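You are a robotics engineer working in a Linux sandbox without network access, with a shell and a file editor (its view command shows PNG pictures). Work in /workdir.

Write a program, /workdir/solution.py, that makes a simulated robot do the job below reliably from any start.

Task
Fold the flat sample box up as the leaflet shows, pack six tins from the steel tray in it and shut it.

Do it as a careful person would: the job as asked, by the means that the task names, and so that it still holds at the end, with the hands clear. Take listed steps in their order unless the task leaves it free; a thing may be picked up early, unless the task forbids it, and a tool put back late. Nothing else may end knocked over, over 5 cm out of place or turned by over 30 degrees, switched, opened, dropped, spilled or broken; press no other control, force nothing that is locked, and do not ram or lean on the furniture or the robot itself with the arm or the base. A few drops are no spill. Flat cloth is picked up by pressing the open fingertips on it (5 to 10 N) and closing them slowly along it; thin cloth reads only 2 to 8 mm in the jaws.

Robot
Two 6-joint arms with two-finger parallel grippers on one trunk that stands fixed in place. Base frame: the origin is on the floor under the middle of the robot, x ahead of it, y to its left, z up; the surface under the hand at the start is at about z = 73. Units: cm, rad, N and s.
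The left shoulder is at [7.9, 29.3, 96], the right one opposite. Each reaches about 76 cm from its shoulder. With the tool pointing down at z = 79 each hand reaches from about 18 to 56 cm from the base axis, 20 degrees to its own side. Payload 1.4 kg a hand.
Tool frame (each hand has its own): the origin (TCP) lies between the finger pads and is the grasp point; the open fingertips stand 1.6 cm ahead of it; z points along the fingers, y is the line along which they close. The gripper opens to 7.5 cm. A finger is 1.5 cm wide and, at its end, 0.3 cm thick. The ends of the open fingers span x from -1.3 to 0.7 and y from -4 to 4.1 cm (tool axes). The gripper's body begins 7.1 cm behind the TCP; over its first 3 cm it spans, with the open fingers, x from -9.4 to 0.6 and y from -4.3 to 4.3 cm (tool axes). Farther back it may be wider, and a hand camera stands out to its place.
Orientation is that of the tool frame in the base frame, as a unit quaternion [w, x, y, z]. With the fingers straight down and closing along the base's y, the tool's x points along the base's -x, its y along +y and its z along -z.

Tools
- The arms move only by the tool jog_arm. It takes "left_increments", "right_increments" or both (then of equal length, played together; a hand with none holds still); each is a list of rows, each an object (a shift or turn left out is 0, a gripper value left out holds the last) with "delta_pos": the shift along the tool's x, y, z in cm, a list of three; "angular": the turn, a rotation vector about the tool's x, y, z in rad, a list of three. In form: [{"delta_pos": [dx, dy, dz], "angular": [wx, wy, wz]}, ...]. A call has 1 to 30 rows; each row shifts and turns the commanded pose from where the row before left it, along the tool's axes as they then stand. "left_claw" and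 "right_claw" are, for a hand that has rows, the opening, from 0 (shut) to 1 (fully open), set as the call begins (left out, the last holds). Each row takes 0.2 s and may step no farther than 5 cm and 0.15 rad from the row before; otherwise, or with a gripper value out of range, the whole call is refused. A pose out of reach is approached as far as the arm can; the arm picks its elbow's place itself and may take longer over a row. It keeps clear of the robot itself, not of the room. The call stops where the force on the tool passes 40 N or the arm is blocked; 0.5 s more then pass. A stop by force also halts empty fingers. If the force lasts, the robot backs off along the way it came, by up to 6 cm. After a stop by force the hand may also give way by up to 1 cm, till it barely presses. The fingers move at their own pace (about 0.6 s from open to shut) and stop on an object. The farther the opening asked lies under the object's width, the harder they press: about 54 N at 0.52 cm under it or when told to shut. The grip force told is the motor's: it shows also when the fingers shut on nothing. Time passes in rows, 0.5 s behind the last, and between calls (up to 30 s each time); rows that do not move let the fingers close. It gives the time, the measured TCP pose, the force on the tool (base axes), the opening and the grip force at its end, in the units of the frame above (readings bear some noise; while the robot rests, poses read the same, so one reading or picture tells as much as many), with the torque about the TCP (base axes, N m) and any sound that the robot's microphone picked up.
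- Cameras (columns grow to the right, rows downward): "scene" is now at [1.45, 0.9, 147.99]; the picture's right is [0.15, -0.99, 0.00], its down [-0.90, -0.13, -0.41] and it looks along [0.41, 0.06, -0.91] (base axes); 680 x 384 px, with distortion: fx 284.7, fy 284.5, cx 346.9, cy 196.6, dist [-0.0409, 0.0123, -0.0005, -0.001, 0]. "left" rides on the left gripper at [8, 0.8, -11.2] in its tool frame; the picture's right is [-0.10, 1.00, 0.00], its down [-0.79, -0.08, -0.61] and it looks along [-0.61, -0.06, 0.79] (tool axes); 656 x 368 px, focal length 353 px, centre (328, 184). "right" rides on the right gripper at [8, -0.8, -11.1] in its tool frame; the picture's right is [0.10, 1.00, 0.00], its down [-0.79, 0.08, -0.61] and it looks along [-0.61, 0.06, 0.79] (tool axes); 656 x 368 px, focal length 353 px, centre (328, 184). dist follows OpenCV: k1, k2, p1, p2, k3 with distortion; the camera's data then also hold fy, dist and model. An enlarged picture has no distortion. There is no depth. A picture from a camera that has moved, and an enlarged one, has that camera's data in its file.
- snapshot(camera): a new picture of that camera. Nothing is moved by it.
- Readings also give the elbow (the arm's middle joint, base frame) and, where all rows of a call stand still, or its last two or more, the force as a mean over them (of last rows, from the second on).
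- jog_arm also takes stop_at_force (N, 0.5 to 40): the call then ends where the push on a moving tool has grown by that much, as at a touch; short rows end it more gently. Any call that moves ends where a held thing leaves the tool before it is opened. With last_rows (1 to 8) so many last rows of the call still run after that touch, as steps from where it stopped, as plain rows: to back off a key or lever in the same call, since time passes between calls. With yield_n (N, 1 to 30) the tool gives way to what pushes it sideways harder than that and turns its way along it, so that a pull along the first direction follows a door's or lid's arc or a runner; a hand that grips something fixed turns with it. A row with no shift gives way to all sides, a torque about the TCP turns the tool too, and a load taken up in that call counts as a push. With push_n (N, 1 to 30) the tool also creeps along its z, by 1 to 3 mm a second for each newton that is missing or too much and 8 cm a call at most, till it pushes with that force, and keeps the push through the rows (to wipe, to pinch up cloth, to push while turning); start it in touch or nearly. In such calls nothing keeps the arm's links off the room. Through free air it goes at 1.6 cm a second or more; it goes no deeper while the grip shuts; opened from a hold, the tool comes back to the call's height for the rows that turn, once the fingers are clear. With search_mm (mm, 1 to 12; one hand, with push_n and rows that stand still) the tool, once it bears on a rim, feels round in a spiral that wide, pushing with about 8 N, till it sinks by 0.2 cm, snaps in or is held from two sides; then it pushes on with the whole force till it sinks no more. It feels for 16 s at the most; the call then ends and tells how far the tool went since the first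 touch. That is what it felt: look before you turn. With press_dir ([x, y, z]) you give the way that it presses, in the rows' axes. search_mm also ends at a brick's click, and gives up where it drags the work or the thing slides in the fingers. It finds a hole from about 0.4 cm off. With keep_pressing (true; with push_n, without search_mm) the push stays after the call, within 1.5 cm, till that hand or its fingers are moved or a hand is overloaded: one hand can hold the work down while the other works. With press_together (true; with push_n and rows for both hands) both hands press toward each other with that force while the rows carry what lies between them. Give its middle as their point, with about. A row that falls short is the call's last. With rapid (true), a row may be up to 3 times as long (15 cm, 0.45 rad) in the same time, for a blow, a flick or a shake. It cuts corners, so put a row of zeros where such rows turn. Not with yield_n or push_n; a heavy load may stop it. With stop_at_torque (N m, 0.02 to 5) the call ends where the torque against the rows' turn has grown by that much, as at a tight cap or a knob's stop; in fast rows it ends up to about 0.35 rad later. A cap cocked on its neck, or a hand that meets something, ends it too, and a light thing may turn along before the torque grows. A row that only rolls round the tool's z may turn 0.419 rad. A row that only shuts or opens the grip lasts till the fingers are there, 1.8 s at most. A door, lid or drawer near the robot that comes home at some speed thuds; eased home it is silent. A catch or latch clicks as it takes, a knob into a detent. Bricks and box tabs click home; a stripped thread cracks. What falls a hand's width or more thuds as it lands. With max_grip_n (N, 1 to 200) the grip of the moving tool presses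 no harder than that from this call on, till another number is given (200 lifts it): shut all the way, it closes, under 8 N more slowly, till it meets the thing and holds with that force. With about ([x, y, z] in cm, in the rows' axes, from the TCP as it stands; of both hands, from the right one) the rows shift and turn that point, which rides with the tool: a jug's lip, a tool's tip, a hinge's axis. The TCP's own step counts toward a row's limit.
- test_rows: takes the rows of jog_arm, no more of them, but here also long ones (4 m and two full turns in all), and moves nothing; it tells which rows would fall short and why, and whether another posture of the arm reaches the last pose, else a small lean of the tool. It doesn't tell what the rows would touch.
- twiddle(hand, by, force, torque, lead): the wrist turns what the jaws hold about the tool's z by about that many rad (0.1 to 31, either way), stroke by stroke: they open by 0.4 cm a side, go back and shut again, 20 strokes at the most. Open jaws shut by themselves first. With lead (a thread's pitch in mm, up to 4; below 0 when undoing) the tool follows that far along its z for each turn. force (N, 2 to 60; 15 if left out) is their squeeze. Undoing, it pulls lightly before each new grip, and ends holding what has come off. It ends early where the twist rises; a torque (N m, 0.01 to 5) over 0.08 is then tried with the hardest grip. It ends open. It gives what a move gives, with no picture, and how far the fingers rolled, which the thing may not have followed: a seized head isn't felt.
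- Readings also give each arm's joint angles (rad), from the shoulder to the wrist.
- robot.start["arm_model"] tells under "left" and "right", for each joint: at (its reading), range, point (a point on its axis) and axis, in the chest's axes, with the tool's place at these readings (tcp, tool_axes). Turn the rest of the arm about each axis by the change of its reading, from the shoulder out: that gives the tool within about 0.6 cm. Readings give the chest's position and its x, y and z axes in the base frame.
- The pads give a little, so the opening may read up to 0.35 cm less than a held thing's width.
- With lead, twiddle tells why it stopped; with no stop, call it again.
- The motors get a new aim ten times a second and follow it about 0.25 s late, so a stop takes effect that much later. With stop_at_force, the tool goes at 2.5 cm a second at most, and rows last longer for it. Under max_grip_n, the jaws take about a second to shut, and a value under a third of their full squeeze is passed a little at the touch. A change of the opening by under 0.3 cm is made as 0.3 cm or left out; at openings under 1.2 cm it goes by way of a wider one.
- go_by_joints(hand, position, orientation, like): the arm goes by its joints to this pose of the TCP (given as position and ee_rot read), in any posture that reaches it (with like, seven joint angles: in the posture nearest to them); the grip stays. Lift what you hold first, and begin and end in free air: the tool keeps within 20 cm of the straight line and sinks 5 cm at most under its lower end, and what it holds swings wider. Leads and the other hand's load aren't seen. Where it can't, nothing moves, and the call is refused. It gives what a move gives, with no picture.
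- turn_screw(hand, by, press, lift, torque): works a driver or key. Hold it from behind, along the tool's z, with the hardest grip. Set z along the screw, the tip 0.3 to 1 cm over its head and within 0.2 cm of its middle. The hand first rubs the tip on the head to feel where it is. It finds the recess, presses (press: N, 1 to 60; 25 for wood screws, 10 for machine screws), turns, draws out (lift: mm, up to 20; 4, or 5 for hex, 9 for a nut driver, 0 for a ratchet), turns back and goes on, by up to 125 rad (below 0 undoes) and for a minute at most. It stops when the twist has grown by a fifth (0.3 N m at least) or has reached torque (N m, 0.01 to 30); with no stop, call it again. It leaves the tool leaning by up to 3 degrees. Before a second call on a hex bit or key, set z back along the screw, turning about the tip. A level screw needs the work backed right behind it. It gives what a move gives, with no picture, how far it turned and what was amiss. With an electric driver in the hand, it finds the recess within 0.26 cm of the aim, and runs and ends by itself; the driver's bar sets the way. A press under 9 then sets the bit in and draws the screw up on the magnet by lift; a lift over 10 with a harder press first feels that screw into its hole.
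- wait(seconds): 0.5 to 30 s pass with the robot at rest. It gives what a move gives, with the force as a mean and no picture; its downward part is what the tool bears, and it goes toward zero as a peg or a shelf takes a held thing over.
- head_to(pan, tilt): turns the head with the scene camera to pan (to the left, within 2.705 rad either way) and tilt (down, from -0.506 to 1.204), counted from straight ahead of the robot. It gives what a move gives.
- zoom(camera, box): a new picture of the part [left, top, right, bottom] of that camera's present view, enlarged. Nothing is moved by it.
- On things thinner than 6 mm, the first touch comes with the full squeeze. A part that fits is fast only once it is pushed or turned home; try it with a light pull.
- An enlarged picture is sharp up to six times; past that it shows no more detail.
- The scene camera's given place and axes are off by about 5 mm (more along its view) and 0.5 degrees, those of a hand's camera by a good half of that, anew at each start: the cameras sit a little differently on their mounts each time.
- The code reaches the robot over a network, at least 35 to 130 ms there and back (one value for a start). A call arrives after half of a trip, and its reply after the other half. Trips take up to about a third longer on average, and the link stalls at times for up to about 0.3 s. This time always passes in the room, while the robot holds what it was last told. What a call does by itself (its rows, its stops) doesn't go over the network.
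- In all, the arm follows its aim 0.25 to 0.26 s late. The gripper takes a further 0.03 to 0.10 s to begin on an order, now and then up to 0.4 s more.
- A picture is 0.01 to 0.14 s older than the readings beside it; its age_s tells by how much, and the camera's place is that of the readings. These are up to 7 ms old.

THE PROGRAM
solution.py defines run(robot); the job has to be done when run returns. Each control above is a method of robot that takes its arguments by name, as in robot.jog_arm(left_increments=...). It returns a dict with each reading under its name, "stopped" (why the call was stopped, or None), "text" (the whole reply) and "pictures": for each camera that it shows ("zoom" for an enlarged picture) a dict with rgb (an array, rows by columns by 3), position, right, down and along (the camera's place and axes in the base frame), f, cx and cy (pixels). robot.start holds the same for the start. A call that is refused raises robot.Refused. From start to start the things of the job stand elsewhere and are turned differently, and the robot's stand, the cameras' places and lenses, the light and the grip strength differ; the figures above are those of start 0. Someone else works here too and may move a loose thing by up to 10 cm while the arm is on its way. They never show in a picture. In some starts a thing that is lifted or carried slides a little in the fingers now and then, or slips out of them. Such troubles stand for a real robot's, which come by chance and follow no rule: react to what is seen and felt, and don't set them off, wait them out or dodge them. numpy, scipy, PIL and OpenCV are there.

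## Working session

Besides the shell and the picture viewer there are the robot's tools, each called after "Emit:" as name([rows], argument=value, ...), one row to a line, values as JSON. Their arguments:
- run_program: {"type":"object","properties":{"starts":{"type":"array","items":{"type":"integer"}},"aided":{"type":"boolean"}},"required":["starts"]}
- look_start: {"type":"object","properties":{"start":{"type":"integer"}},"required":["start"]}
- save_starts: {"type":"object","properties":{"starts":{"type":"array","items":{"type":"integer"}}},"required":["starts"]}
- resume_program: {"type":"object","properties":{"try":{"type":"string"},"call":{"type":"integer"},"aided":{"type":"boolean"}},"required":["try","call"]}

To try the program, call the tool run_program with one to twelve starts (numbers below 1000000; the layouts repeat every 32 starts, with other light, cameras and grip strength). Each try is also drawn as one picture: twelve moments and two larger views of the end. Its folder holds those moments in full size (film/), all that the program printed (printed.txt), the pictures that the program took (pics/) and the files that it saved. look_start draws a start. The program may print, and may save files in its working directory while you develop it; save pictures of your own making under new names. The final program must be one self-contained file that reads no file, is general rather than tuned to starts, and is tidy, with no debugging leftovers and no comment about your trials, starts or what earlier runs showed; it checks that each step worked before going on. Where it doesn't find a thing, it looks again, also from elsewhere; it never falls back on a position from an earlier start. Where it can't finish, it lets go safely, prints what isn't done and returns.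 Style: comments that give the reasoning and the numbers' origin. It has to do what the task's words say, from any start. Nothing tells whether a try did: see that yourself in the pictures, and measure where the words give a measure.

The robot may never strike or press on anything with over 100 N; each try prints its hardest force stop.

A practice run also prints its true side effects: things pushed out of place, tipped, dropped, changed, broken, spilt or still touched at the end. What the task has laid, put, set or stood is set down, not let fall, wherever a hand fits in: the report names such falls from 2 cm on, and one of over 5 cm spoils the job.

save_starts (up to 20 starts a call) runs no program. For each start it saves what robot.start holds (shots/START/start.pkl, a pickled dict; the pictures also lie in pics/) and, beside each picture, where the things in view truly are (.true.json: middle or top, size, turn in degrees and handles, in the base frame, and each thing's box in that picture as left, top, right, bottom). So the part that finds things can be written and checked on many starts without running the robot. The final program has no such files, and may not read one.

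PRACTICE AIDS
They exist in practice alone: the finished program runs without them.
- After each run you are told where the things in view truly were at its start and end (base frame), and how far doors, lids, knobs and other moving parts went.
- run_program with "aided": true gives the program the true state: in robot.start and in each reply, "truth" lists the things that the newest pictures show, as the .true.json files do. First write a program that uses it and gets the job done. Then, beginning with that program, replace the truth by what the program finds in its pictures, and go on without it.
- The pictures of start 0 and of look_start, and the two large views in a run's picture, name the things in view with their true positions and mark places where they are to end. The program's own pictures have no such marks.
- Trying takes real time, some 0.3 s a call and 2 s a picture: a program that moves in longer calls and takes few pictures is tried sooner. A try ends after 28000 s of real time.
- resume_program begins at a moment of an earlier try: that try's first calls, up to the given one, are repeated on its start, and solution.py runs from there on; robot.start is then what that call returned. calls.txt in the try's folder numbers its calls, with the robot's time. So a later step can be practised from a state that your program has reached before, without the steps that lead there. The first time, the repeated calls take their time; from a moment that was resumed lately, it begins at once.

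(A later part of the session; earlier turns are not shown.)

```bash
cd /workdir; kill -- -$(cat /tmp/bash_jobs.1000/a92b6b99b5ca/pid); cat dev/src/h_skills.py | sed -n 1,420p
```

```text
# ---------------------------------------------------------------- ways of handling card
YIELD, SET = 15.0, 0.6  # a crease keeps this share of what it was bent beyond so many degrees
STANDING = 45  # a side at a greater angle can be taken by its faces
FLAT = 12  # a panel lifted by fewer degrees has its edge within a centimetre of the table
STEEP = 42  # from this angle on its edge slides up a pad that pushes it


def rest_after(angle):
    return SET * max(angle - YIELD, 0)


def points_on(*panels):
    """Places for a fingertip on flat panels, 1.5 cm or more from their edges."""
    grid = np.mgrid[-7.5:8:2.5, -29.8:18:2.5].reshape(2, -1).T
    points = np.vstack([grid[NET[name].outside(grid) < -1.5] for name in panels])
    return np.column_stack([points, np.full(len(points), CARD)])


SIDES = ("near", "far")
# The panels that are folded in the jaws: the length from crease to edge, the
# farthest that they are bent, and the places along the crease, the best first.
PINCHED = {"near": (4.97, 138, (0, 2.5, -2.5)), "far": (4.97, 138, (0, 2.5, -2.5)), "rim": (5.34, 98, (-2.7,)),
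           "near wing": (4.14, 172, (-21.3, -19.5, -23)), "far wing": (4.14, 172, (-21.3, -19.5, -23)), "flap": (4.2, 93, (0, 3, -3))}
DOUBLE_WALL = ("front", "rim", "inner", "near front ear", "far front ear")
WALL_HEIGHT = 5.3
WALL_TOP = np.array([[u, 7.3, WALL_HEIGHT] for u in (0, 3, -3, 6, -6)])  # places for a fingertip on it, once it is locked
# The back wall's and the lid's angles once the wings have entered; the wings' roots then hold the back wall against its ears.
SHUTTING = [(87, 65), (86, 70), (86, 75), (86, 80), (86, 84), (87, 93)]
SQUARE = dict.fromkeys(("near", "far", "near front ear", "far front ear"), 89)
# Rolling the inner wall down: the front wall's angle and the bend at its top. The wall stands after the first three.
ROLL = [(58, 62), (72, 70), (86, 62), (88, 80), (88, 100), (88, 120), (89, 140), (89, 158)]
SQUEEZED = np.array([0, 7.3, 2.0])  # where the fingertips shut on the double wall
TUCK_V = 6.2  # the inner wall's face is at 6.8


def front_shape(front, bend, gripped=False):
    """The creases' angles for a bend at the front wall's top, which has two.

    Pinched, the weaker crease takes nearly all; a grip that clamps the inner one leaves it to the outer.
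    """
    rim = max(bend - 14, 0.6 * bend) if gripped else min(0.88 * bend, 45 + 0.22 * bend)
    return {"front": front, "rim": rim, "inner": bend - rim}


def jaw_turn(out, lean, flip, skew):
    """Tool axes with the jaws closing across a crease; a positive lean points the fingers outward."""
    z = np.sin(rad(lean)) * out - np.cos(rad(lean)) * Z
    y = flip * (np.cos(rad(lean)) * out + np.sin(rad(lean)) * Z)
    return np.column_stack([np.cross(y, z), y, z]) @ rot(Y * rad(skew))


def pinch_states(rest, length, top):
    """One fold of a panel in the jaws: the anchor's distance from the crease, and two lists of (lean, opening, angle).

    The inner fingertip is pressed on the parent panel, the outer pad takes the
    panel's edge. First the hand leans, which lifts a low edge as it sticks to the
    pad. Then shutting lays a steep panel against the pad, and from there the
    outer fingertip can roll it down toward the anchor.
    """
    reach, height = length * np.cos(rad(rest)), length * np.sin(rad(rest))
    back = min(OPEN - reach - (0.4 if rest < FLAT else 0.6), length + 0.9)
    first = -2.3 if rest < FLAT else 2.0  # a flat edge needs the outer tip down on the table
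    leaning = [(first, back + reach, rest)]
    if rest < STEEP:
        for lean in np.linspace(first, 42 if FLAT <= rest < 28 else 30, 5)[1:]:
            slope = np.arcsin(min((height + 0.1 + back * np.sin(rad(lean))) / length, 0.9))
            leaning.append((lean, back * np.cos(rad(lean)) + length * np.cos(slope), lean + deg(slope)))
            if leaning[-1][2] > top:
                break
        if rest < 28 or top < lean + 90:
            return back, leaning, []
    else:
        # The jaws are quicker than the arm, so they never shut while the hand leans: that would ram the outer tip down.
        lean = np.clip(top - 90, first, 40 if back > 4.3 else 30)
        leaning += [(first + share * (lean - first), back + 0.5, 86 + 0.6 * share * lean) for share in (0.4, 0.7, 1)]
    shutting = [(lean, back * np.cos(rad(lean)) + CARD / 2, lean + 90)]
    if back > 4.3 and top > lean + 94:
        top = min(top, deg(np.arccos(max((0.1 - back) / length, -1))))
        for angle in np.linspace(lean + 90, top, 2 + int((top - lean - 90) / 14))[1:]:
            across, up = rolled_tip(back, lean, angle)
            shutting.append((deg(np.arctan2(up, across)), np.hypot(up, across), angle))
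    return back, leaning, shutting


def rolled_tip(back, lean, angle):
    """Where the outer fingertip is, seen from the anchor, when it has rolled the panel on from lying on the leaning pad."""
    lever = back * np.sin(rad(lean))
    return (back + lever * np.cos(rad(angle)) + CARD / 2 * np.sin(rad(angle)),
            lever * np.sin(rad(angle)) - CARD / 2 * (1 + np.cos(rad(angle))))


class Pinch:
    """The plan of one such fold."""

    def __init__(self, name, back, leaning, shutting, hand, along, flip, skew):
        self.name, self.back, self.leaning, self.shutting = name, back, leaning, shutting
        self.last_lean, _, self.top = (leaning + shutting)[-1]
        self.hand, self.along, self.flip, self.skew = hand, along, flip, skew

    def anchor(self, box):
        panel = NET[self.name]
        return apply(box, panel.pivot + self.along * np.abs(panel.axis) - self.back * panel.outward + CARD / 2 * Z)

    def pose(self, box, lean, opening, lift=0.0):
        turn = jaw_turn(box[:3, :3] @ NET[self.name].outward, lean, self.flip, self.skew)
        corner = 0.05 - 0.65 * np.sign(self.skew)
        return frame(turn, self.anchor(box) + lift * Z - turn @ [corner, -self.flip * opening / 2, TIP])


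class Push:
    """The plan of a push: the tool's poses and the push's directions in the box frame."""

    def __init__(self, merit, hand, poses, stages, normals):
        self.merit, self.hand, self.poses, self.stages, self.normals = merit, hand, poses, stages, normals


class Hands(Eyes):
    """The plans for handling the card, and how they are carried out."""

    def __init__(self, robot):
        super().__init__(robot)
        self.setbacks = 0  # how many attempts in a row have failed
        self.whim = np.zeros(6)  # a cost per radian of each joint, by which a step that keeps failing is done another way

    def choose(self, hand, poses, stages, cost, batch=250):
        """The best candidate by its cost and its room to spare: (merit, index), or None."""
        q, room = self.room.reach(hand, poses)
        cost = cost + 0.15 * np.abs(q[:, 0] - self.world.joints[hand]).max(1) + (q[:, 0] - MID_RANGE) @ self.whim
        order = [k for k in np.argsort(cost) if room[k].min() > 0.05]
        best = None
        for first in range(0, len(order), batch):
            some = np.array(order[first:first + batch])
            if best and best[0] > 1 - cost[some[0]] - 0.3:
                break
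            spare = self.room.spare(hand, poses[some], stages)
            merit = np.where(spare > 0, np.minimum(spare, 1) - cost[some], -np.inf)
            if np.isfinite(merit.max()):
                best = max(best or (-np.inf,), (merit.max(), some[merit.argmax()]))
        return best

    def angle(self, *names):
        return sum(self.world.angles()[name] for name in names)

    def folded(self, box, **changes):
        return panel_frames({**self.world.angles(), **changes}, box)

    def plan_pinch(self, box, name, rest):
        """The best way to fold a panel on from the angle at which it rests."""
        length, top, places = PINCHED[name]
        pair = ("rim", "inner") if name == "rim" else (name,)
        back, leaning, shutting = pinch_states(rest, length, top)
        touched = ("table", NET[name].parent, *(other for other in NET if CARRIED[name][list(NET).index(other)]))
        keys = [(leaning[0][0], OPEN, rest, lift) for lift in (length + 1.5, 0)] + [(*state, 0) for state in (leaning + shutting)[-max(3, len(shutting) + 1):]]
        # Leaning back from the front wall's top, a finger only just fits between the front ears, and may brush them.
        stages = [Stage(opening, self.folded(box, **{part: angle / len(pair) for part in pair}),
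                        touched + (DOUBLE_WALL if name == "rim" and lean > 5 else ())) for lean, opening, angle, _ in keys]
        best = None
        for hand in HANDS:
            plans = [Pinch(name, back, leaning, shutting, hand, along * flip if name == "rim" else along, flip, skew)
                     for along in places for flip in (1, -1) for skew in (0, 12, -12, 25, -25)]
            plans = [plan for plan in plans if plan.anchor(box)[0] > self.room.edge + 1.5]
            if plans:
                poses = np.array([[plan.pose(box, lean, opening, lift) for lean, opening, _, lift in keys] for plan in plans])
                cost = np.array([abs(plan.skew) / (12 if rest < FLAT else 30) + 0.03 * abs(plan.along - places[0]) for plan in plans])
                found = self.choose(hand, poses, stages, cost)
                if found and (best is None or found[0] > best[0]):
                    best = found[0], plans[found[1]]

    def pinch(self, plan, relief):
        """Carry out a fold in the jaws, pressing by so many newtons less than usual."""
        hand, (first, width, rest), length = plan.hand, plan.leaning[0], PINCHED[plan.name][0]
        claw, press = hand + "_claw", plan.name in SIDES and plan.top > 130
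        hover = length * np.sin(rad(rest)) + 1.5
        self.unhold(OTHER[hand])
        self.approach(hand, plan.pose(np.eye(4), first, OPEN, hover), OPEN)
        box = self.world.box()
        anchor, start = plan.anchor(box), plan.pose(box, first, OPEN)
        # The anchor holds by friction, about half of its load; a flat edge needs the most squeeze.
        force, squeeze = (26 if plan.name == "flap" else 22, 16) if rest < FLAT else (25, 9) if rest < STEEP else (22, 12)
        self.move(hand, [shifted(start, hover * Z), shifted(start, 0.6 * Z)], speed=7)
        inward = -box[:3, :3] @ NET[plan.name].outward
        # As the jaws first meet the edge, the load's reading leaps by up to 15 N; that must stay under the robot's stop at 40.
        light = (force if rest < FLAT else 20) - relief
        found = self.bear_down(hand, start, anchor, light, (inward, 2.0) if rest < FLAT else None) @ inverse(start)

        def pressing(lean, opening, load, beside=0.0):
            return self.command(hand, found @ plan.pose(box, lean, opening), -load * Z, anchor - beside * inward)

        def bear(states, load, opening, grip, beside=0.0):
            """Go through leans and openings. The softness of the joints is only roughly known, so a load felt too high is cut."""
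            nonlocal relief
            self.play({hand: [pressing(*state[:2], load - relief, beside) for state in states]}, 7, **{claw: opening / OPEN}, max_grip_n=grip)
            relief += np.clip(self.force(hand)[2] - max(load, 26), 0, 3)

        # The first touch passes the limit of force for a moment, so the opening is limited too, or the anchor would slide.
        narrowest = max(plan.back + 0.5, plan.leaning[-1][1] - 2.5)
        if rest < STEEP:
            for opening in (OPEN - 0.42, width - (0.9 if rest < FLAT else 0.45)):
                bear([(first, width - 0.2)] * 2, light + relief, opening, squeeze if rest < FLAT else 5)
        else:
            bear([(first, narrowest)] * 2, force, narrowest, squeeze)
        for states in (plan.leaning[1:],) if rest < STEEP else (plan.leaning[1:3], plan.leaning[3:]):
            bear(states, force, narrowest, squeeze)
        for lean, opening, angle in plan.shutting:
            bear([(lean, opening)] * 2, 24 if angle < 135 else 28, opening - 0.12, 20, 0.5)
        # From 138 degrees a side's ears wedge on the card; the outer tip alone presses it on to about 150.
        for angle, tilt, load in ((150, 20, 20), (158, 12, 24), (166, 4, 26), (169, 2, 30)) if press else ():
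            across, up = rolled_tip(plan.back, 40, angle)
            pose, goal = found @ plan.pose(box, tilt, opening), apply(found, anchor - across * inward + up * Z)
            pose = shifted(pose, goal - apply(pose, [0, plan.flip * opening / 2, TIP]))
            self.play({hand: [self.command(hand, pose, load * (0.15 * inward - Z), goal)] * 2}, 5)
            if self.force(hand)[2] > (30 if angle < 160 else 25):
                break
        # The jaws ease off before the anchor lets go, or the springing panel would drag the card along.
        # They are quicker than the arm, so opening under the full load, or all the way at once, would ram the lower tip down.
        lean, eased = 30 if press else plan.last_lean, min(self.world.opening[hand] + 1.2, OPEN)
        if press or self.force(hand)[2] > 22:
            self.play({hand: [pressing(lean, self.world.opening[hand], 12 if press else 16)]}, 10)
        self.play({hand: [pressing(lean - 4, eased, 8)]}, 25, **{claw: eased / OPEN})
        self.play({hand: [pressing(min(lean, 20), OPEN, 5), pressing(4, OPEN, 4), pressing(4, OPEN, 0),
                          self.command(hand, plan.pose(box, 4, OPEN, length + 1.5))]}, 14, **{claw: 1.0})

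    def plan_hold(self, box, hand, points, stages, touched=(), moves=()):
        """At which of these points (box frame) this hand can press, near the floor's middle and clear of the other hand's work."""
        away = np.linalg.norm(points[:, :2] * [2, 1], axis=1)
        points = apply(box, points)
        points, away = (a[points[:, 0] > self.room.edge + 2.5] for a in (points, away))
        turns = leanings((0, 15, 30, 42), 12, 8)
        tips = finger_edges(0)
        heights = turns[:, 2] @ tips.T
        bearing = heights < heights.min(1, keepdims=True) + 0.02
        lowest = bearing @ tips / bearing.sum(1, keepdims=True)
        turns, lowest = turns[lowest[:, 2] > 1.5], lowest[lowest[:, 2] > 1.5]
        down = frames_of(turns, points[:, None] - np.einsum("cij,cj->ci", turns, lowest)).reshape(-1, 4, 4)
        cost = np.arccos(-down[:, 2, 2].clip(-1, 1)) + 0.04 * np.repeat(away, len(turns))
        poses = np.repeat(down[:, None], len(stages) + 1, 1)
        poses[:, 0, 2, 3] += 3
        poses[:, len(stages) + 1 - len(moves):, :3, 3] += np.reshape(moves, (-1, 3)) @ box[:3, :3].T
        lying = [name for name in NET if all(stage.frames[name][2, 2] > 0.999 for stage in stages)]
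        found = self.choose(hand, poses, [Stage(0, stage.frames, ("table", "tin", *lying, *touched), stage.other) for stage in stages[:1] + stages], cost)
        return found and (found[0], inverse(box) @ down[found[1]])

    def hold(self, hand, place, force):
        """Press the card on the table with shut fingers, at a pose given in the box frame, unless they do so already."""
        if hand in self.held and np.less(gap_between(self.held[hand], self.world.box() @ place), (1.2, 0.1)).all():
            return
        self.unhold(OTHER[hand])
        self.approach(hand, shifted(place, 3 * Z), 0)
        pose = self.world.box() @ place
        self.move(hand, shifted(pose, 0.5 * Z), speed=7)
        self.held[hand] = self.bear_down(hand, pose, apply(pose, TIP * Z), force)

    def following(self, box, name, point, shapes, turns, openings, sides=(1, -1), touched=(), care=0.03):
        """Fingertips come down beside a panel and follow its outer face through some shapes.

        Turns holds, for each candidate, the tool's orientation in each shape. Gives
        the candidates' poses, the stages, the pushes' directions, and a cost for
        meeting the panel with the finger's side rather than its tip.
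        """
        frames = [self.folded(box, **shape) for shape in shapes]
        turns = np.broadcast_to(turns, (len(turns), len(shapes), 3, 3))
        poses, up = (np.stack(column, 1) for column in
                        zip(*(touching(turns[:, k], at[name], name, point, -1, openings[k], sides) for k, at in enumerate(frames))))
        normals = [at[name][:3, 2] for at in frames]
        poses = np.concatenate([poses[:, :1], poses], 1)
        poses[:, :2, :3, 3] -= 1.2 * unit(normals[0] * [1, 1, 0])
        lowest = (poses[:, 1, 2, :3] @ finger_edges(openings[0]).T).min(1) + poses[:, 1, 2, 3] - TABLE_Z
        poses[:, :2, 2, 3] += np.maximum(0.35 - lowest, 0)[:, None] + [2, 0]
        poses[:, 0, :3, 3] -= 3.5 * poses[:, 0, :3, 2]
        cost = (care * up).sum(1) + np.maximum(0.35 - lowest, 0)
        stages = [Stage(opening, at, (name, *touched)) for opening, at in zip(openings, frames)]
        stages[0].touched += ("table",)
        return poses, [Stage(openings[0], frames[0]), *stages], [normals[0], *normals], cost

    def best_push(self, box, hand, poses, stages, normals, cost):
        found = self.choose(hand, poses, stages, cost)
        return found and Push(found[0], hand, inverse(box) @ poses[found[1]], stages, np.array(normals) @ box[:3, :3])

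    def sweep(self, box, push):
        return np.array([arm_balls(push.hand, pose, arm_angles(push.hand, pose)[0], stage.opening)
                         for pose, stage in zip(box @ push.poses, push.stages)])

    def with_holder(self, box, pushes, points, touched=(), moves=()):
        """The best of these pushes for which the other hand can hold the card: (push, the holder's pose)."""
        best, pushes = None, sorted(filter(None, pushes), key=lambda push: -push.merit)
        for push in (push for hand in HANDS for push in [push for push in pushes if push.hand == hand][:2]):
            sweep = self.sweep(box, push)
            still = len(sweep) - len(moves)
            stages = [Stage(0, push.stages[0].frames, other=sweep[:still]), *push.stages[still - 1:0:-2]]
            stages += [Stage(0, push.stages[k].frames, other=sweep[k - 1:k + 1]) for k in range(still, len(sweep))]
            found = self.plan_hold(box, OTHER[push.hand], points, stages, touched, moves)
            if found and (best is None or found[0] + push.merit > best[0]):
                best = found[0] + push.merit, (push, found[1])

    def gripping(self, box, name, way, points, shapes, opening, touched=()):
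        """A hand comes from a direction (of the flat net), takes a panel by its faces and leads it through shapes.

        Points gives the grip's place for each of the hand's two ways round. The
        first shape is the present one, the last but one is passed on the way
        back, and in the last the jaws let go. Gives the best plan for each hand.
        """
        options = [(flip, skew) for flip in (1, -1) for skew in (0, 12, -12, 24, -24)]
        grips = np.array([frame(axes(-way, flip * np.cross(Z, way)) @ rot(Y * rad(skew)), [*points[flip], CARD / 2])
                          for flip, skew in options])
        frames = [self.folded(box, **shape) for shape in shapes[:1] + shapes + shapes[-1:]]
        poses = np.stack([at[name] @ grips for at in frames], 1)
        poses[:, :2, :3, :3] = poses[:, 2:3, :3, :3]
        depth = ((NET[name].outline - points[1]) @ way[:2]).max()
        for k in (0, -1):
            poses[:, k, :3, 3] += (depth + 3.2) * frames[k][name][:3, :3] @ way
        stages = [Stage(width, at, (name, NET[name].parent, *touched))
                  for width, at in zip([opening] * 2 + [CARD] * (len(shapes) - 2) + [2.0] * 2, frames)]
        cost = np.array([abs(skew) / 30 + opening / 7 for _, skew in options])
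        return [self.best_push(box, hand, poses, stages, [Z] * len(stages), cost) for hand in HANDS]

    def turn(self, plan, grip=30):
        hand = plan.hand
        self.approach(hand, plan.poses[0], plan.stages[0].opening)
        poses = self.world.box() @ plan.poses
        self.move(hand, poses[:2], speed=7)
        self.move(hand, [between(poses[1], poses[2], share) for share in (0.25, 0.5, 0.75, 1, 1)], opening=0, grip=grip)
        if self.world.opening[hand] < 0.1:
            raise Trouble("the jaws have missed the card")
        self.move(hand, poses[3:-3], speed=8)
        self.steer({hand: poses[-4]})
        self.move(hand, poses[-3:-1], speed=10)
        self.set_jaws(hand, plan.stages[-1].opening, rows=2)
        self.move(hand, poses[-1], speed=10)

    def plan_ear(self, box, name, top):
        """One hand takes an ear from above and turns it about its crease, while the other holds the card.

        A folded side is soft: a mere push on an ear leans it in by 14 degrees, and the
        ear's corner then jams on the card below. The grip keeps the side as it stands.
        To spare the wrist's roll, the open jaws may come down turned ahead of the ear.
        """
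        angles, side = self.world.angles(), NET[name].parent
        signs, after = np.sign(NET[name].outline[0]), rest_after(top) - 8
        # With the fingers' slanted edges toward the crease, the grip lies farther out on the ear.
        points = {flip: signs * (13.5, EAR_V + 3.6 + 0.9 * flip * signs.prod()) for flip in (1, -1)}
        for stand in sorted({np.clip(angles[side], 79, 84), 84, 86}):  # a far side that leans less is nearer to the arm
            plans = []
            for lead in (0, 18, 36):
                shapes = [{}] + [{side: stand, name: angle} for angle in np.linspace(angles[name] + lead, top, 7)]
                shapes += [{side: 86, name: (top + after) / 2}, {side: 86, name: after}]
                plans += self.gripping(box, name, signs[0] * X, points, shapes, 2.6 + lead / 18)
            plan = self.with_holder(box, plans, points_on("inner", "front", "lid", "back", "floor"))
            if plan:
                return plan
        return None

    def plan_flatten(self, box, name):
        """Shut fingers push a back ear round till it lies on its side, which the locked front wall now holds.

        The rising back wall meets an ear's lower edge, and below 85 degrees it
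        does so within the friction's cone. No grip turns an ear far enough for that.
        """
        signs, rest = np.sign(NET[name].outline[0]), self.world.angles()[name]
        shapes = [{}] + [{name: angle} for angle in (*np.linspace(rest + 15, 176, 5), 135, 95, 75)]
        shares = np.interp([rest] + [shape[name] for shape in shapes[1:]], (rest, 176), (0, 1))
        options = [(first, last, lean, flip, skew) for first, last in ((90, 180), (105, 165), (120, 150), (90, 135), (135, 180))
                   for lean in (20, 8) for flip in (1, -1) for skew in (0, 15, -15, 30, -30)]
        turns = np.array([[jaw_turn(box[:3, :3] @ rot(Z * rad(first + share * (last - first)) * signs.prod()) @ (-signs[0] * X), lean, flip, skew)
                           for share in shares] for first, last, lean, flip, skew in options])
        poses, stages, normals, cost = self.following(box, name, signs * (13, 10.9), shapes, turns, [0] * len(shapes), touched=(NET[name].parent,))
        cost += np.array([abs(skew) / 70 + (90 - last + first) / 150 for first, last, _, _, skew in options])
        pushes = [self.best_push(box, hand, poses, stages, normals[:-3], cost) for hand in HANDS]
        return self.with_holder(box, pushes, WALL_TOP, DOUBLE_WALL)

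    def plan_bend(self, box, top):
        """One hand takes the inner wall and bends it over, while the table bears the foot of the leaning front wall."""
        front, rest = self.angle("front"), self.angle("rim", "inner")
        low, after = min(front, 27), rest_after(top - YIELD)
        course = list(zip(np.linspace(front, low, 6), np.linspace(rest, top, 6))) + [(low + 10, (top + after) / 2), (44, after)]
        points = {flip: (-2 * flip, RIM_V - 0.1 + TIP) for flip in (1, -1)}
        plans = self.gripping(box, "inner", Y, points, [{}] + [front_shape(*step, gripped=True) for step in course], 3.0, DOUBLE_WALL)
        return max(filter(None, plans), key=lambda plan: plan.merit, default=None)

    def plan_scoop(self, box):
        """Shut fingers go under the inner wall's lifted edge and push the front wall upright by it.

        The front crease has the longest lever, so it yields while the others only spring by 30 degrees.
        """
        front, rest = self.angle("front"), self.angle("rim", "inner")
        rising = [(angle, rest + 27) for angle in np.linspace(front + 8, 88, 5)]
        shapes = [{}] + [front_shape(*step) for step in rising + [(66, rest + 12), (40, rest - 4)]]
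        options = [(first, last, flip, skew) for first in (-35, -45) for last in (-25, -35, -45) for flip in (1, -1) for skew in (0, 12, -12, 22, -22)]
        turns = np.array([[jaw_turn(box[:3, 1], first + share * (last - first), flip, skew) for share in (0, 0, 0.25, 0.5, 0.75, 1, 1, 1)]
                          for first, last, flip, skew in options])
        poses, stages, normals, cost = self.following(box, "inner", (0, 16.7), shapes, turns, [0] * len(shapes), touched=("rim", "front"))
        cost += np.array([abs(skew) / 70 for *_, skew in options])
        # The edge is little over a centimetre up, so the tips go in along the table before they rise.
        poses, stages = np.insert(poses, 2, frame(p=-1.5 * box[:3, 1]) @ poses[:, 1], 1), [*stages[:2], *stages[1:]]
        return self.with_holder(box, [self.best_push(box, hand, poses, stages, normals[:1] + normals[:-2], cost) for hand in HANDS], points_on("floor"))

    def plan_roll(self, box):
        """Open jaws go astride the front wall: the outer fingertip stands it up, then the inner one takes the inner wall down.

        The ears stand a little proud. They would stick to an inner wall that met them
        while the front wall still rose, and be dragged inward till they block the fold.
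        """
        rest = self.angle("rim", "inner")
        shapes = [{}] + [front_shape(front, max(bend, rest + 3)) for front, bend in ROLL]
        for shape in shapes[-4:]:  # by then the wall's top has pressed the ears down
            shape.update(SQUARE)
        shares = np.interp([rest] + [shape["rim"] + shape["inner"] for shape in shapes[1:]], (70, 80, 120, 158), (1, 0.78, 0.47, 0))
        skews, done = (0, 12, -12, 22, -22, 29, -29), self.folded(box, **front_shape(90, 180), **SQUARE)
        pushes = []
        for first, last, flip in product((-45, -37), (0, -7), (1, -1)):
            leans = last + shares * (first - last)
            openings = [self.span(shape, lean) for shape, lean in zip(shapes[2:], leans[2:])]
            openings = [openings[0] + 0.6] * 2 + openings
            turns = np.array([[jaw_turn(box[:3, 1], lean, flip, skew) for lean in leans] for skew in skews])
            poses, stages, normals, _ = self.following(box, "inner", (0, 16.7), shapes, turns, openings, (-flip,), DOUBLE_WALL)
            upright = turns[:, -1]
            shut = frames_of(upright, apply(box, SQUEEZED) - TIP * upright[..., 2])
```

```bash
cd /workdir; cat dev/src/h_skills.py | sed -n 420,720p
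```

```text
            shut = frames_of(upright, apply(box, SQUEEZED) - TIP * upright[..., 2])
            drawn = frames_of(upright, shut[:, :3, 3] - 5.5 * upright[..., 2])
            poses = np.concatenate([poses, shut[:, None], drawn[:, None]], 1)
            stages += [Stage(1, done, DOUBLE_WALL), Stage(OPEN, done, DOUBLE_WALL)]
            cost = (first + 45) / 30 + abs(last) / 25 + np.abs(skews) / 70
            pushes += [self.best_push(box, hand, poses, stages, normals, cost) for hand in HANDS]
        return self.with_holder(box, pushes, points_on("floor"))

    def span(self, shape, lean):
        """The opening at which the outer fingertip touches the front wall, while the inner one bears on the inner wall."""
        frames = self.folded(np.eye(4), **shape)
        across, normal = jaw_turn(Y, lean, 1, 0)[:, 1], frames["front"][:3, 2]
        return (apply(frames["front"], WALL_V * Y) - apply(frames["inner"], [0, 16.7, -0.15])) @ normal / (across @ normal)

    def plan_squeeze(self, box):
        """Jaws come down astride the double wall, upright, and can rock till they point outward."""
        options = [(along, flip, skew) for along in (0, 2, -2) for flip in (1, -1) for skew in (0, 12, -12, 22, -22)]
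        turns = np.array([[jaw_turn(box[:3, 1], lean, flip, skew) for lean in (0, 0, 14, 0)] for _, flip, skew in options])
        points = apply(box, [SQUEEZED + along * X for along, _, _ in options])
        poses = frames_of(turns, points[:, None] - (TIP + np.array([[5.5], [0], [0], [5.5]])) * turns[..., 2])
        stages = [Stage(opening, self.folded(box), DOUBLE_WALL) for opening in (4, 4, 2, OPEN)]
        cost = np.array([abs(along) / 10 + abs(skew) / 50 for along, _, skew in options])
        plans = [self.best_push(box, hand, poses, stages, [Z], cost) for hand in HANDS]
        return max(filter(None, plans), key=lambda plan: plan.merit, default=None)

    def tin_tops(self):
        """Places to hold the packed box while its back rises: a hand on the front wall would let it tip."""
        return np.array(self.room.packed) + TIN_HEIGHT / 2 * Z

    def plan_lift(self, box):
        """One hand takes the lid by its flap and raises the back wall by it.

        The flap is sprung to stay about upright, since the arm can't follow it as it leans.
        """
        course = [(0, 0, 77), (10, 9, 58), (25, 11, 48), (45, 11, 42), (65, 11, 33), (80, 11, 27), (91, 11, 22), (66, 5, 36), (40, -1, 48)]
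        shapes = [{}] + [dict(zip(("back", "lid", "flap"), step)) for step in course if step[0] > min(self.angle("back"), 30) - 8]
        plans = self.gripping(box, "flap", -Y, dict.fromkeys((1, -1), (0, -30.3)), shapes, 3.4)
        for plan in filter(None, plans):  # the chain of panels is kept taut, or it would buckle at the lid's crease
            plan.poses[3:-2, :3, 3] += 0.6 * unit((plan.poses[3:-2, :3, 3] - NET["back"].pivot) * [0, 1, 1])
        return self.with_holder(box, plans, self.tin_tops())

    def lid_pushes(self, box, place, course):
        """Shut fingers push the lid, at a place along and from its crease, through a course of the back wall's and the lid's angles."""
        shapes = [{}] + [{"back": back, "lid": lid} for back, lid in course]
        shares = np.interp([0] + [back + lid for back, lid in course], (100, 170), (0, 1))
        options = [(first, flip, skew) for first in (45, 52, 37) for flip in (1, -1) for skew in (0, 15, -15, 30, -30)]
        turns = np.array([[jaw_turn(box[:3, 1], first + share * (30 - first), flip, skew) for share in shares] for first, flip, skew in options])
        poses, stages, normals, cost = self.following(box, "lid", (place[0], -RIM_V - place[1]), shapes, turns, [0] * len(shapes), touched=("flap",), care=0.01)
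        cost += np.array([abs(skew) / 70 + abs(45 - first) / 30 for first, _, skew in options])
        return [self.best_push(box, hand, poses, stages, normals, cost) for hand in HANDS]

    def plan_close(self, box):
        """One hand pushes the lid shut; the other holds the front wall till the wings have entered, and then tucks the flap in."""
        angles = self.world.angles()
        course = [(angles["back"] + share * (89 - angles["back"]), max(lid, angles["lid"])) for share, lid in ((0.33, 5), (0.66, 11), (1, 17), (1, 35), (1, 50))]
        best = None
        for along in (-2.5, 0):
            for push in filter(None, self.lid_pushes(box, (along, 8.5), course + SHUTTING)):
                first = Push(push.merit, push.hand, push.poses[:-len(SHUTTING)], push.stages[:-len(SHUTTING)], None)
                held, tuck = self.with_holder(box, [first], WALL_TOP, DOUBLE_WALL), self.plan_tuck(box, push, along)
                if held and tuck and (best is None or push.merit + tuck.merit > best[0]):
                    best = push.merit + tuck.merit, (push, held[1], tuck)

    def plan_tuck(self, box, push, middle):
        """The flat of an upright finger bends the flap in by its edge, and guides it down behind the front wall.

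        Only the flap's spring and its rubbing on that wall keep the lid shut, so it is bent no farther than it must be.
        """
        def edge(back, lid, flap):
            return apply(self.folded(np.eye(4), back=back, lid=lid, flap=flap)["flap"], [0, FLAP_END, 0])

        flaps = np.arange(self.world.angles()["flap"], 120)
        tucked = [flaps[np.argmax([edge(*step, flap)[1] < TUCK_V for flap in flaps])] for step in SHUTTING]
        steps = [(0, flaps[0])] * 2 + [(0, flaps[0] + share * (tucked[0] - flaps[0])) for share in (0.3, 0.6, 0.8, 1)] + list(enumerate(tucked))[1:]
        points = np.array([edge(*SHUTTING[k], flap) for k, flap in steps])
        points[:2] = points[2] * [1, 0, 1] + np.outer(points[0, 1] + np.array([3.5, 1.0]), Y)
        points[:, 2] = np.maximum(points[:, 2], WALL_HEIGHT + 2.1)
        points[-2:] += [[0, 2.5, 0.5], [0, 4, 3]]
        options = [(along, lean, flip, skew) for along in (0, 2.5, -2.5, 5, -5) for lean in (-10, -17) for flip in (1, -1) for skew in (0, 15, -15, 30, -30)]
        poses = []
        for along, lean, flip, skew in options:
            turn = jaw_turn(Y, lean, flip, skew)
            poses.append(box @ frames_of(turn, points + along * X - turn @ [0, -0.5 * flip, TIP - 1.5]))
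        sweep = self.sweep(box, push)[-len(SHUTTING):]
        stages = [Stage(0, self.folded(box, back=SHUTTING[k][0], lid=SHUTTING[k][1], flap=flap), ("flap", "lid"), sweep[k]) for k, flap in steps]
        cost = np.array([abs(along - middle) / 10 + abs(lean + 10) / 25 + abs(skew) / 60 for along, lean, _, skew in options])
        return self.best_push(box, OTHER[push.hand], np.array(poses), stages, [-box[:3, 1]] * len(stages), cost)

    def lead(self, push, steps, most=27):
        """Take a push through some of its steps, pressing down with no more than so many newtons."""
        hand, box = push.hand, self.world.box()
        for k in steps:
            pose, normal = box @ push.poses[k], box[:3, :3] @ push.normals[k]
            for _ in range(2):
                self.steer({hand: pose}, **{hand + "_claw": push.stages[k].opening / OPEN}, max_grip_n=30)
                if self.force(hand)[2] > most:
                    raise Jam("the card has jammed")
                lag = (apply(pose, TIP * Z) - apply(self.world.tool(hand), TIP * Z)) @ normal
                if lag < (0.35 if k == steps[-1] else 0.6):
                    break

    def push(self, push, last=None):
        """Run a push up to its last pose under load, or up to the one before last."""
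        hand = push.hand
        self.approach(hand, push.poses[0], push.stages[0].opening)
        poses = self.world.box() @ push.poses
        self.move(hand, poses[:2], speed=7)
        self.lead(push, range(len(push.normals))[2:last])
        return poses

    def roll(self, push):
        """Roll the inner wall down, then shut the jaws on the double wall so that its tabs reach their slots."""
        hand = push.hand
        _, _, _, _, eased, *_, shut, drawn = self.push(push, 5)
        # The descending top may drag the ears inward. Eased off, they spring part of the way back.
        for most in np.array([11, 14, 18]) + 4 * min(self.setbacks, 2):
            with suppress(Jam):
                self.lead(push, range(5, len(push.normals)), most)
                break
            self.move(hand, eased, speed=7, opening=push.stages[4].opening)
        else:
            raise Jam("the ears block the inner wall")
        self.steer({hand: shut}, **{hand + "_claw": 2 / OPEN})
        self.move(hand, [shut] * 5, speed=5, opening=0, grip=200)
        self.ratchet(hand, turn_about(apply(shut, TIP * Z), rad(-17) * self.world.box()[:3, 0]) @ shut, shut)
        self.unhold(OTHER[hand])  # the box now turns square to the pads
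        self.set_jaws(hand, OPEN)  # wide, or a wall that springs open would cling between the fingers
        self.move(hand, drawn, speed=8)

    def ratchet(self, hand, back, ahead):
        """Rock the shut jaws on the double wall, which shears its inner half down, till both tabs have clicked.

        They rock back open, unless the wall is still too thick: then the tabs drag on the floor, and that lifts them.
        """
        for _ in range(3):
            if self.clicks >= 2:
                return
            self.move(hand, [self.here(hand)] * 2 + [back], speed=5, opening=2.4 if self.world.opening[hand] < 1.1 else 0, grip=200)
            self.move(hand, [back] * 4, speed=5, opening=0, grip=200)
            self.move(hand, [ahead] * 2, speed=4, push=-12 * Z)
            self.move(hand, ahead, speed=4)

    def squeeze(self, plan):
        """Work the tabs of a wall that is doubled already into their slots."""
        hand = plan.hand
        self.unhold(OTHER[hand])
        self.approach(hand, plan.poses[0], plan.stages[0].opening)
        above, upright, leaning, drawn = self.world.box() @ plan.poses
        self.move(hand, [above, upright], speed=7)
        for _ in range(3):
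            self.move(hand, [upright] * 5, speed=5, opening=0, grip=200)
            self.move(hand, [leaning] * 2, speed=4, push=-14 * Z)
            self.move(hand, [leaning] * 3 + [upright], speed=5, opening=2.6)
            if self.clicks >= 2:
                break
        self.set_jaws(hand, OPEN)
        self.move(hand, drawn, speed=8)

    def plan_press(self, box, points, touched):
        """A hand and its pose to press on one of these points (box frame)."""
        found = {hand: self.plan_hold(box, hand, points, [Stage(0, self.folded(box))], touched) for hand in HANDS}
        return max(((plan[0], hand, plan[1]) for hand, plan in found.items() if plan), key=lambda plan: plan[0], default=(0,))[1:]

    def press(self, hand, place, forces):
        self.hold(hand, place, forces[0])
        for force in forces[1:]:
            self.move(hand, [self.held[hand]] * 2, speed=4, push=-force * Z)
        self.unhold(hand)

    def close(self, push, tuck):
        """With the front wall held, push the lid over. The holder then lets go, and tucks the flap in as the lid comes down."""
        hand, other, first = push.hand, tuck.hand, len(push.poses) - len(SHUTTING)
        self.push(push, first)
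        held, box = self.held.pop(other), self.world.box()
        rise = TABLE_Z + WALL_HEIGHT + 1.4 - apply(held, TIP * Z)[2]  # a fingertip that has slipped inside would hook the wall
        self.move(other, [shifted(held, box[:3, :3] @ way) for way in ([0, 0, 0], [0, 0.4, rise], [0, 1, rise], [0, 6, rise + 0.6])], speed=8)
        self.lead(push, [first])
        self.world = self.world.supposing({"back": 89, "lid": 59})  # the wings' roots hold it a little short
        self.travel(other, box @ tuck.poses[0])
        self.check(other)
        box = self.world.box()
        self.move(other, box @ tuck.poses[1], speed=6)
        self.lead(tuck, range(2, 6))
        for k in (1, 2, 3):
            self.steer({hand: box @ push.poses[first + k], other: box @ tuck.poses[5 + k]}, speed=5)
        self.steer({hand: box @ push.poses[first + 3]}, speed=5)
        self.move(other, box @ tuck.poses[-2:], speed=7)
        self.lead(push, [first + 4, first + 5])
        down = box @ push.poses[-1]
        self.move(hand, [down, shifted(down, 3 * Z)], speed=4)
        self.move(hand, shifted(down, 12 * Z - 5 * box[:3, 1]), speed=8)

    def plan_drag(self, box, goal):
        """Shut fingers press on the floor panel and draw the flat box along: it slides more easily on the table than under them."""
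        way, shares = (goal[:3, 3] - box[:3, 3]) @ box[:3, :3], (0.33, 0.66, 1)
        stages = [Stage(0, self.folded(between(box, goal, share))) for share in (0, *shares)]
        points = points_on("floor")
        points = points[np.minimum(apply(box, points), apply(goal, points))[:, 0] > self.room.edge + 3]
        found = {hand: self.plan_hold(box, hand, points, stages, moves=np.outer(shares, way)) for hand in HANDS if len(points)}
        return max(((plan[0], hand, plan[1]) for hand, plan in found.items() if plan), key=lambda plan: plan[0], default=(0,))[1:]

    def drag(self, hand, place, goal):
        self.hold(hand, place, 12)
        way = goal[:3, 3] - self.world.box()[:3, 3]
        steps = 1 + int(np.linalg.norm(way) / 4)
        for _ in range(steps):  # the push is kept by feel; the arm gives about a centimetre to 12 N
            self.held[hand] = shifted(self.held[hand], way / steps + np.clip((self.force(hand)[2] - 13) / 12, -0.3, 0.3) * Z)
            self.move(hand, self.held[hand], speed=6, push=4 * unit(way) - 12 * Z)

    def plan_slide(self, box, goal):
        """A hand takes a standing side by its faces and slides the box to the goal."""
        angles, frames, best = self.world.angles(), self.folded(np.eye(4)), None
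        course = [between(box, goal, share) for share in np.linspace(0, 1, 7)]
        for name in [name for name in SIDES if angles[name] > STANDING]:
            out = frames[name][:3, :3] @ NET[name].outward
            options = [(along, flip, skew) for along in (0, 3, -3) for flip in (1, -1) for skew in (0, 20, -20, 35, -35)]
            grips = np.array([frame(axes(-out, flip * Y) @ rot(Y * rad(skew)),
                                    apply(frames[name], NET[name].pivot + 3.6 * NET[name].outward + along * Y))
                              for along, flip, skew in options])
            drawn = frame(p=4.5 * out) @ grips
            poses = np.stack([box @ drawn, *(at @ grips for at in course), goal @ drawn], 1)
            stages = [Stage(3.5, self.folded(at), (name,)) for at in (box, *course, goal)]
            for hand in HANDS:
                found = self.choose(hand, poses, stages, np.array([abs(skew) / 50 + abs(along) / 20 for along, _, skew in options]))
                if found and (best is None or found[0] > best[0]):
                    best = found[0], (hand, (grips[found[1]], drawn[found[1]]))

    def slide(self, hand, places, goal):
        grip, drawn = places
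        self.unhold(OTHER[hand])
        self.approach(hand, drawn, 3.5)
        box = self.world.box()
        self.move(hand, [box @ drawn, box @ grip], speed=7)
        self.set_jaws(hand, 0, 25, rows=5)
        self.move(hand, [between(box, goal, share) @ grip for share in np.linspace(0, 1, 7)[1:]], speed=7)
        self.set_jaws(hand, 3.5)
        self.move(hand, goal @ drawn, speed=8)

    def shift_box(self, suits, count=150, settle=False):
        """Take the box to the first of so many places that suits. With settle it is left alone if it lies about as well already."""
        box, upright = self.world.box(), max(self.world.angles()[name] for name in SIDES) > STANDING
        plan, move = (self.plan_slide, self.slide) if upright else (self.plan_drag, self.drag)
        yaws = [deg(yaw_of(box)), *(np.arange(-15, 37, 7) if upright else ())]  # a drag can't turn it
        goals = (goal for goal in self.room.places(yaws) if self.room.margin(self.folded(goal)) > 1.2)
        least = min(self.room.margin(self.folded(box)), 0) - 0.3
        for goal in islice(goals, count):
            if np.less(gap_between(box, goal), (2.5, rad(7)) if settle else (1, rad(2))).all():
                if settle and suits(box):
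                    break
            elif all(self.room.margin(self.folded(between(box, goal, share))) > least for share in (0.2, 0.4, 0.6, 0.8)):
                way = suits(goal) and plan(box, goal)
                if way:
                    move(*way, goal)
                    self.world.put_box(goal, 1.5)
                    self.survey()
                    return True
        return False

    def let_go(self):
        """After a mishap: ease off, open the jaws and draw back along the fingers.

        From a grip on a panel and among the tins they open only a little, so as to push nothing aside.
        """
        for hand in sorted(set(HANDS) - set(self.carrying), key=lambda hand: hand in self.held):
            tool, opening = self.world.tool(hand), self.world.opening[hand]
            self.held.pop(hand, None)
            if gap_between(tool, PARKED[hand])[0] > 5:
                with suppress(Trouble):
                    self.move(hand, [tool] * 3, opening=0 if opening < 0.05 else opening + 1.6 if self.room.packed or opening < 0.5 else OPEN)
                with suppress(Trouble):
                    self.draw_back(hand, tool)

    def arrange(self, planner):
        """A plan for a step. Where the box lies badly for it, it is first moved to a better place.

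        Failing that, the hands may pass closer to the card, which gives way if they brush it.
        """
        if self.room.margin(self.world.frames()) < -1:  # the work has drawn it too near the table's edge
            self.shift_box(planner, 40)
        try:
            for self.room.leniency, count in ((0, 40), (0, 40), (0.4, 40), (0.8, 400), (0.8, 0)):
                plan = planner(self.world.box())
                if plan:
                    return plan
                self.shift_box(planner, count)
        finally:
            self.room.leniency = 0
        raise Trouble("the hands can't reach the box for this")
```

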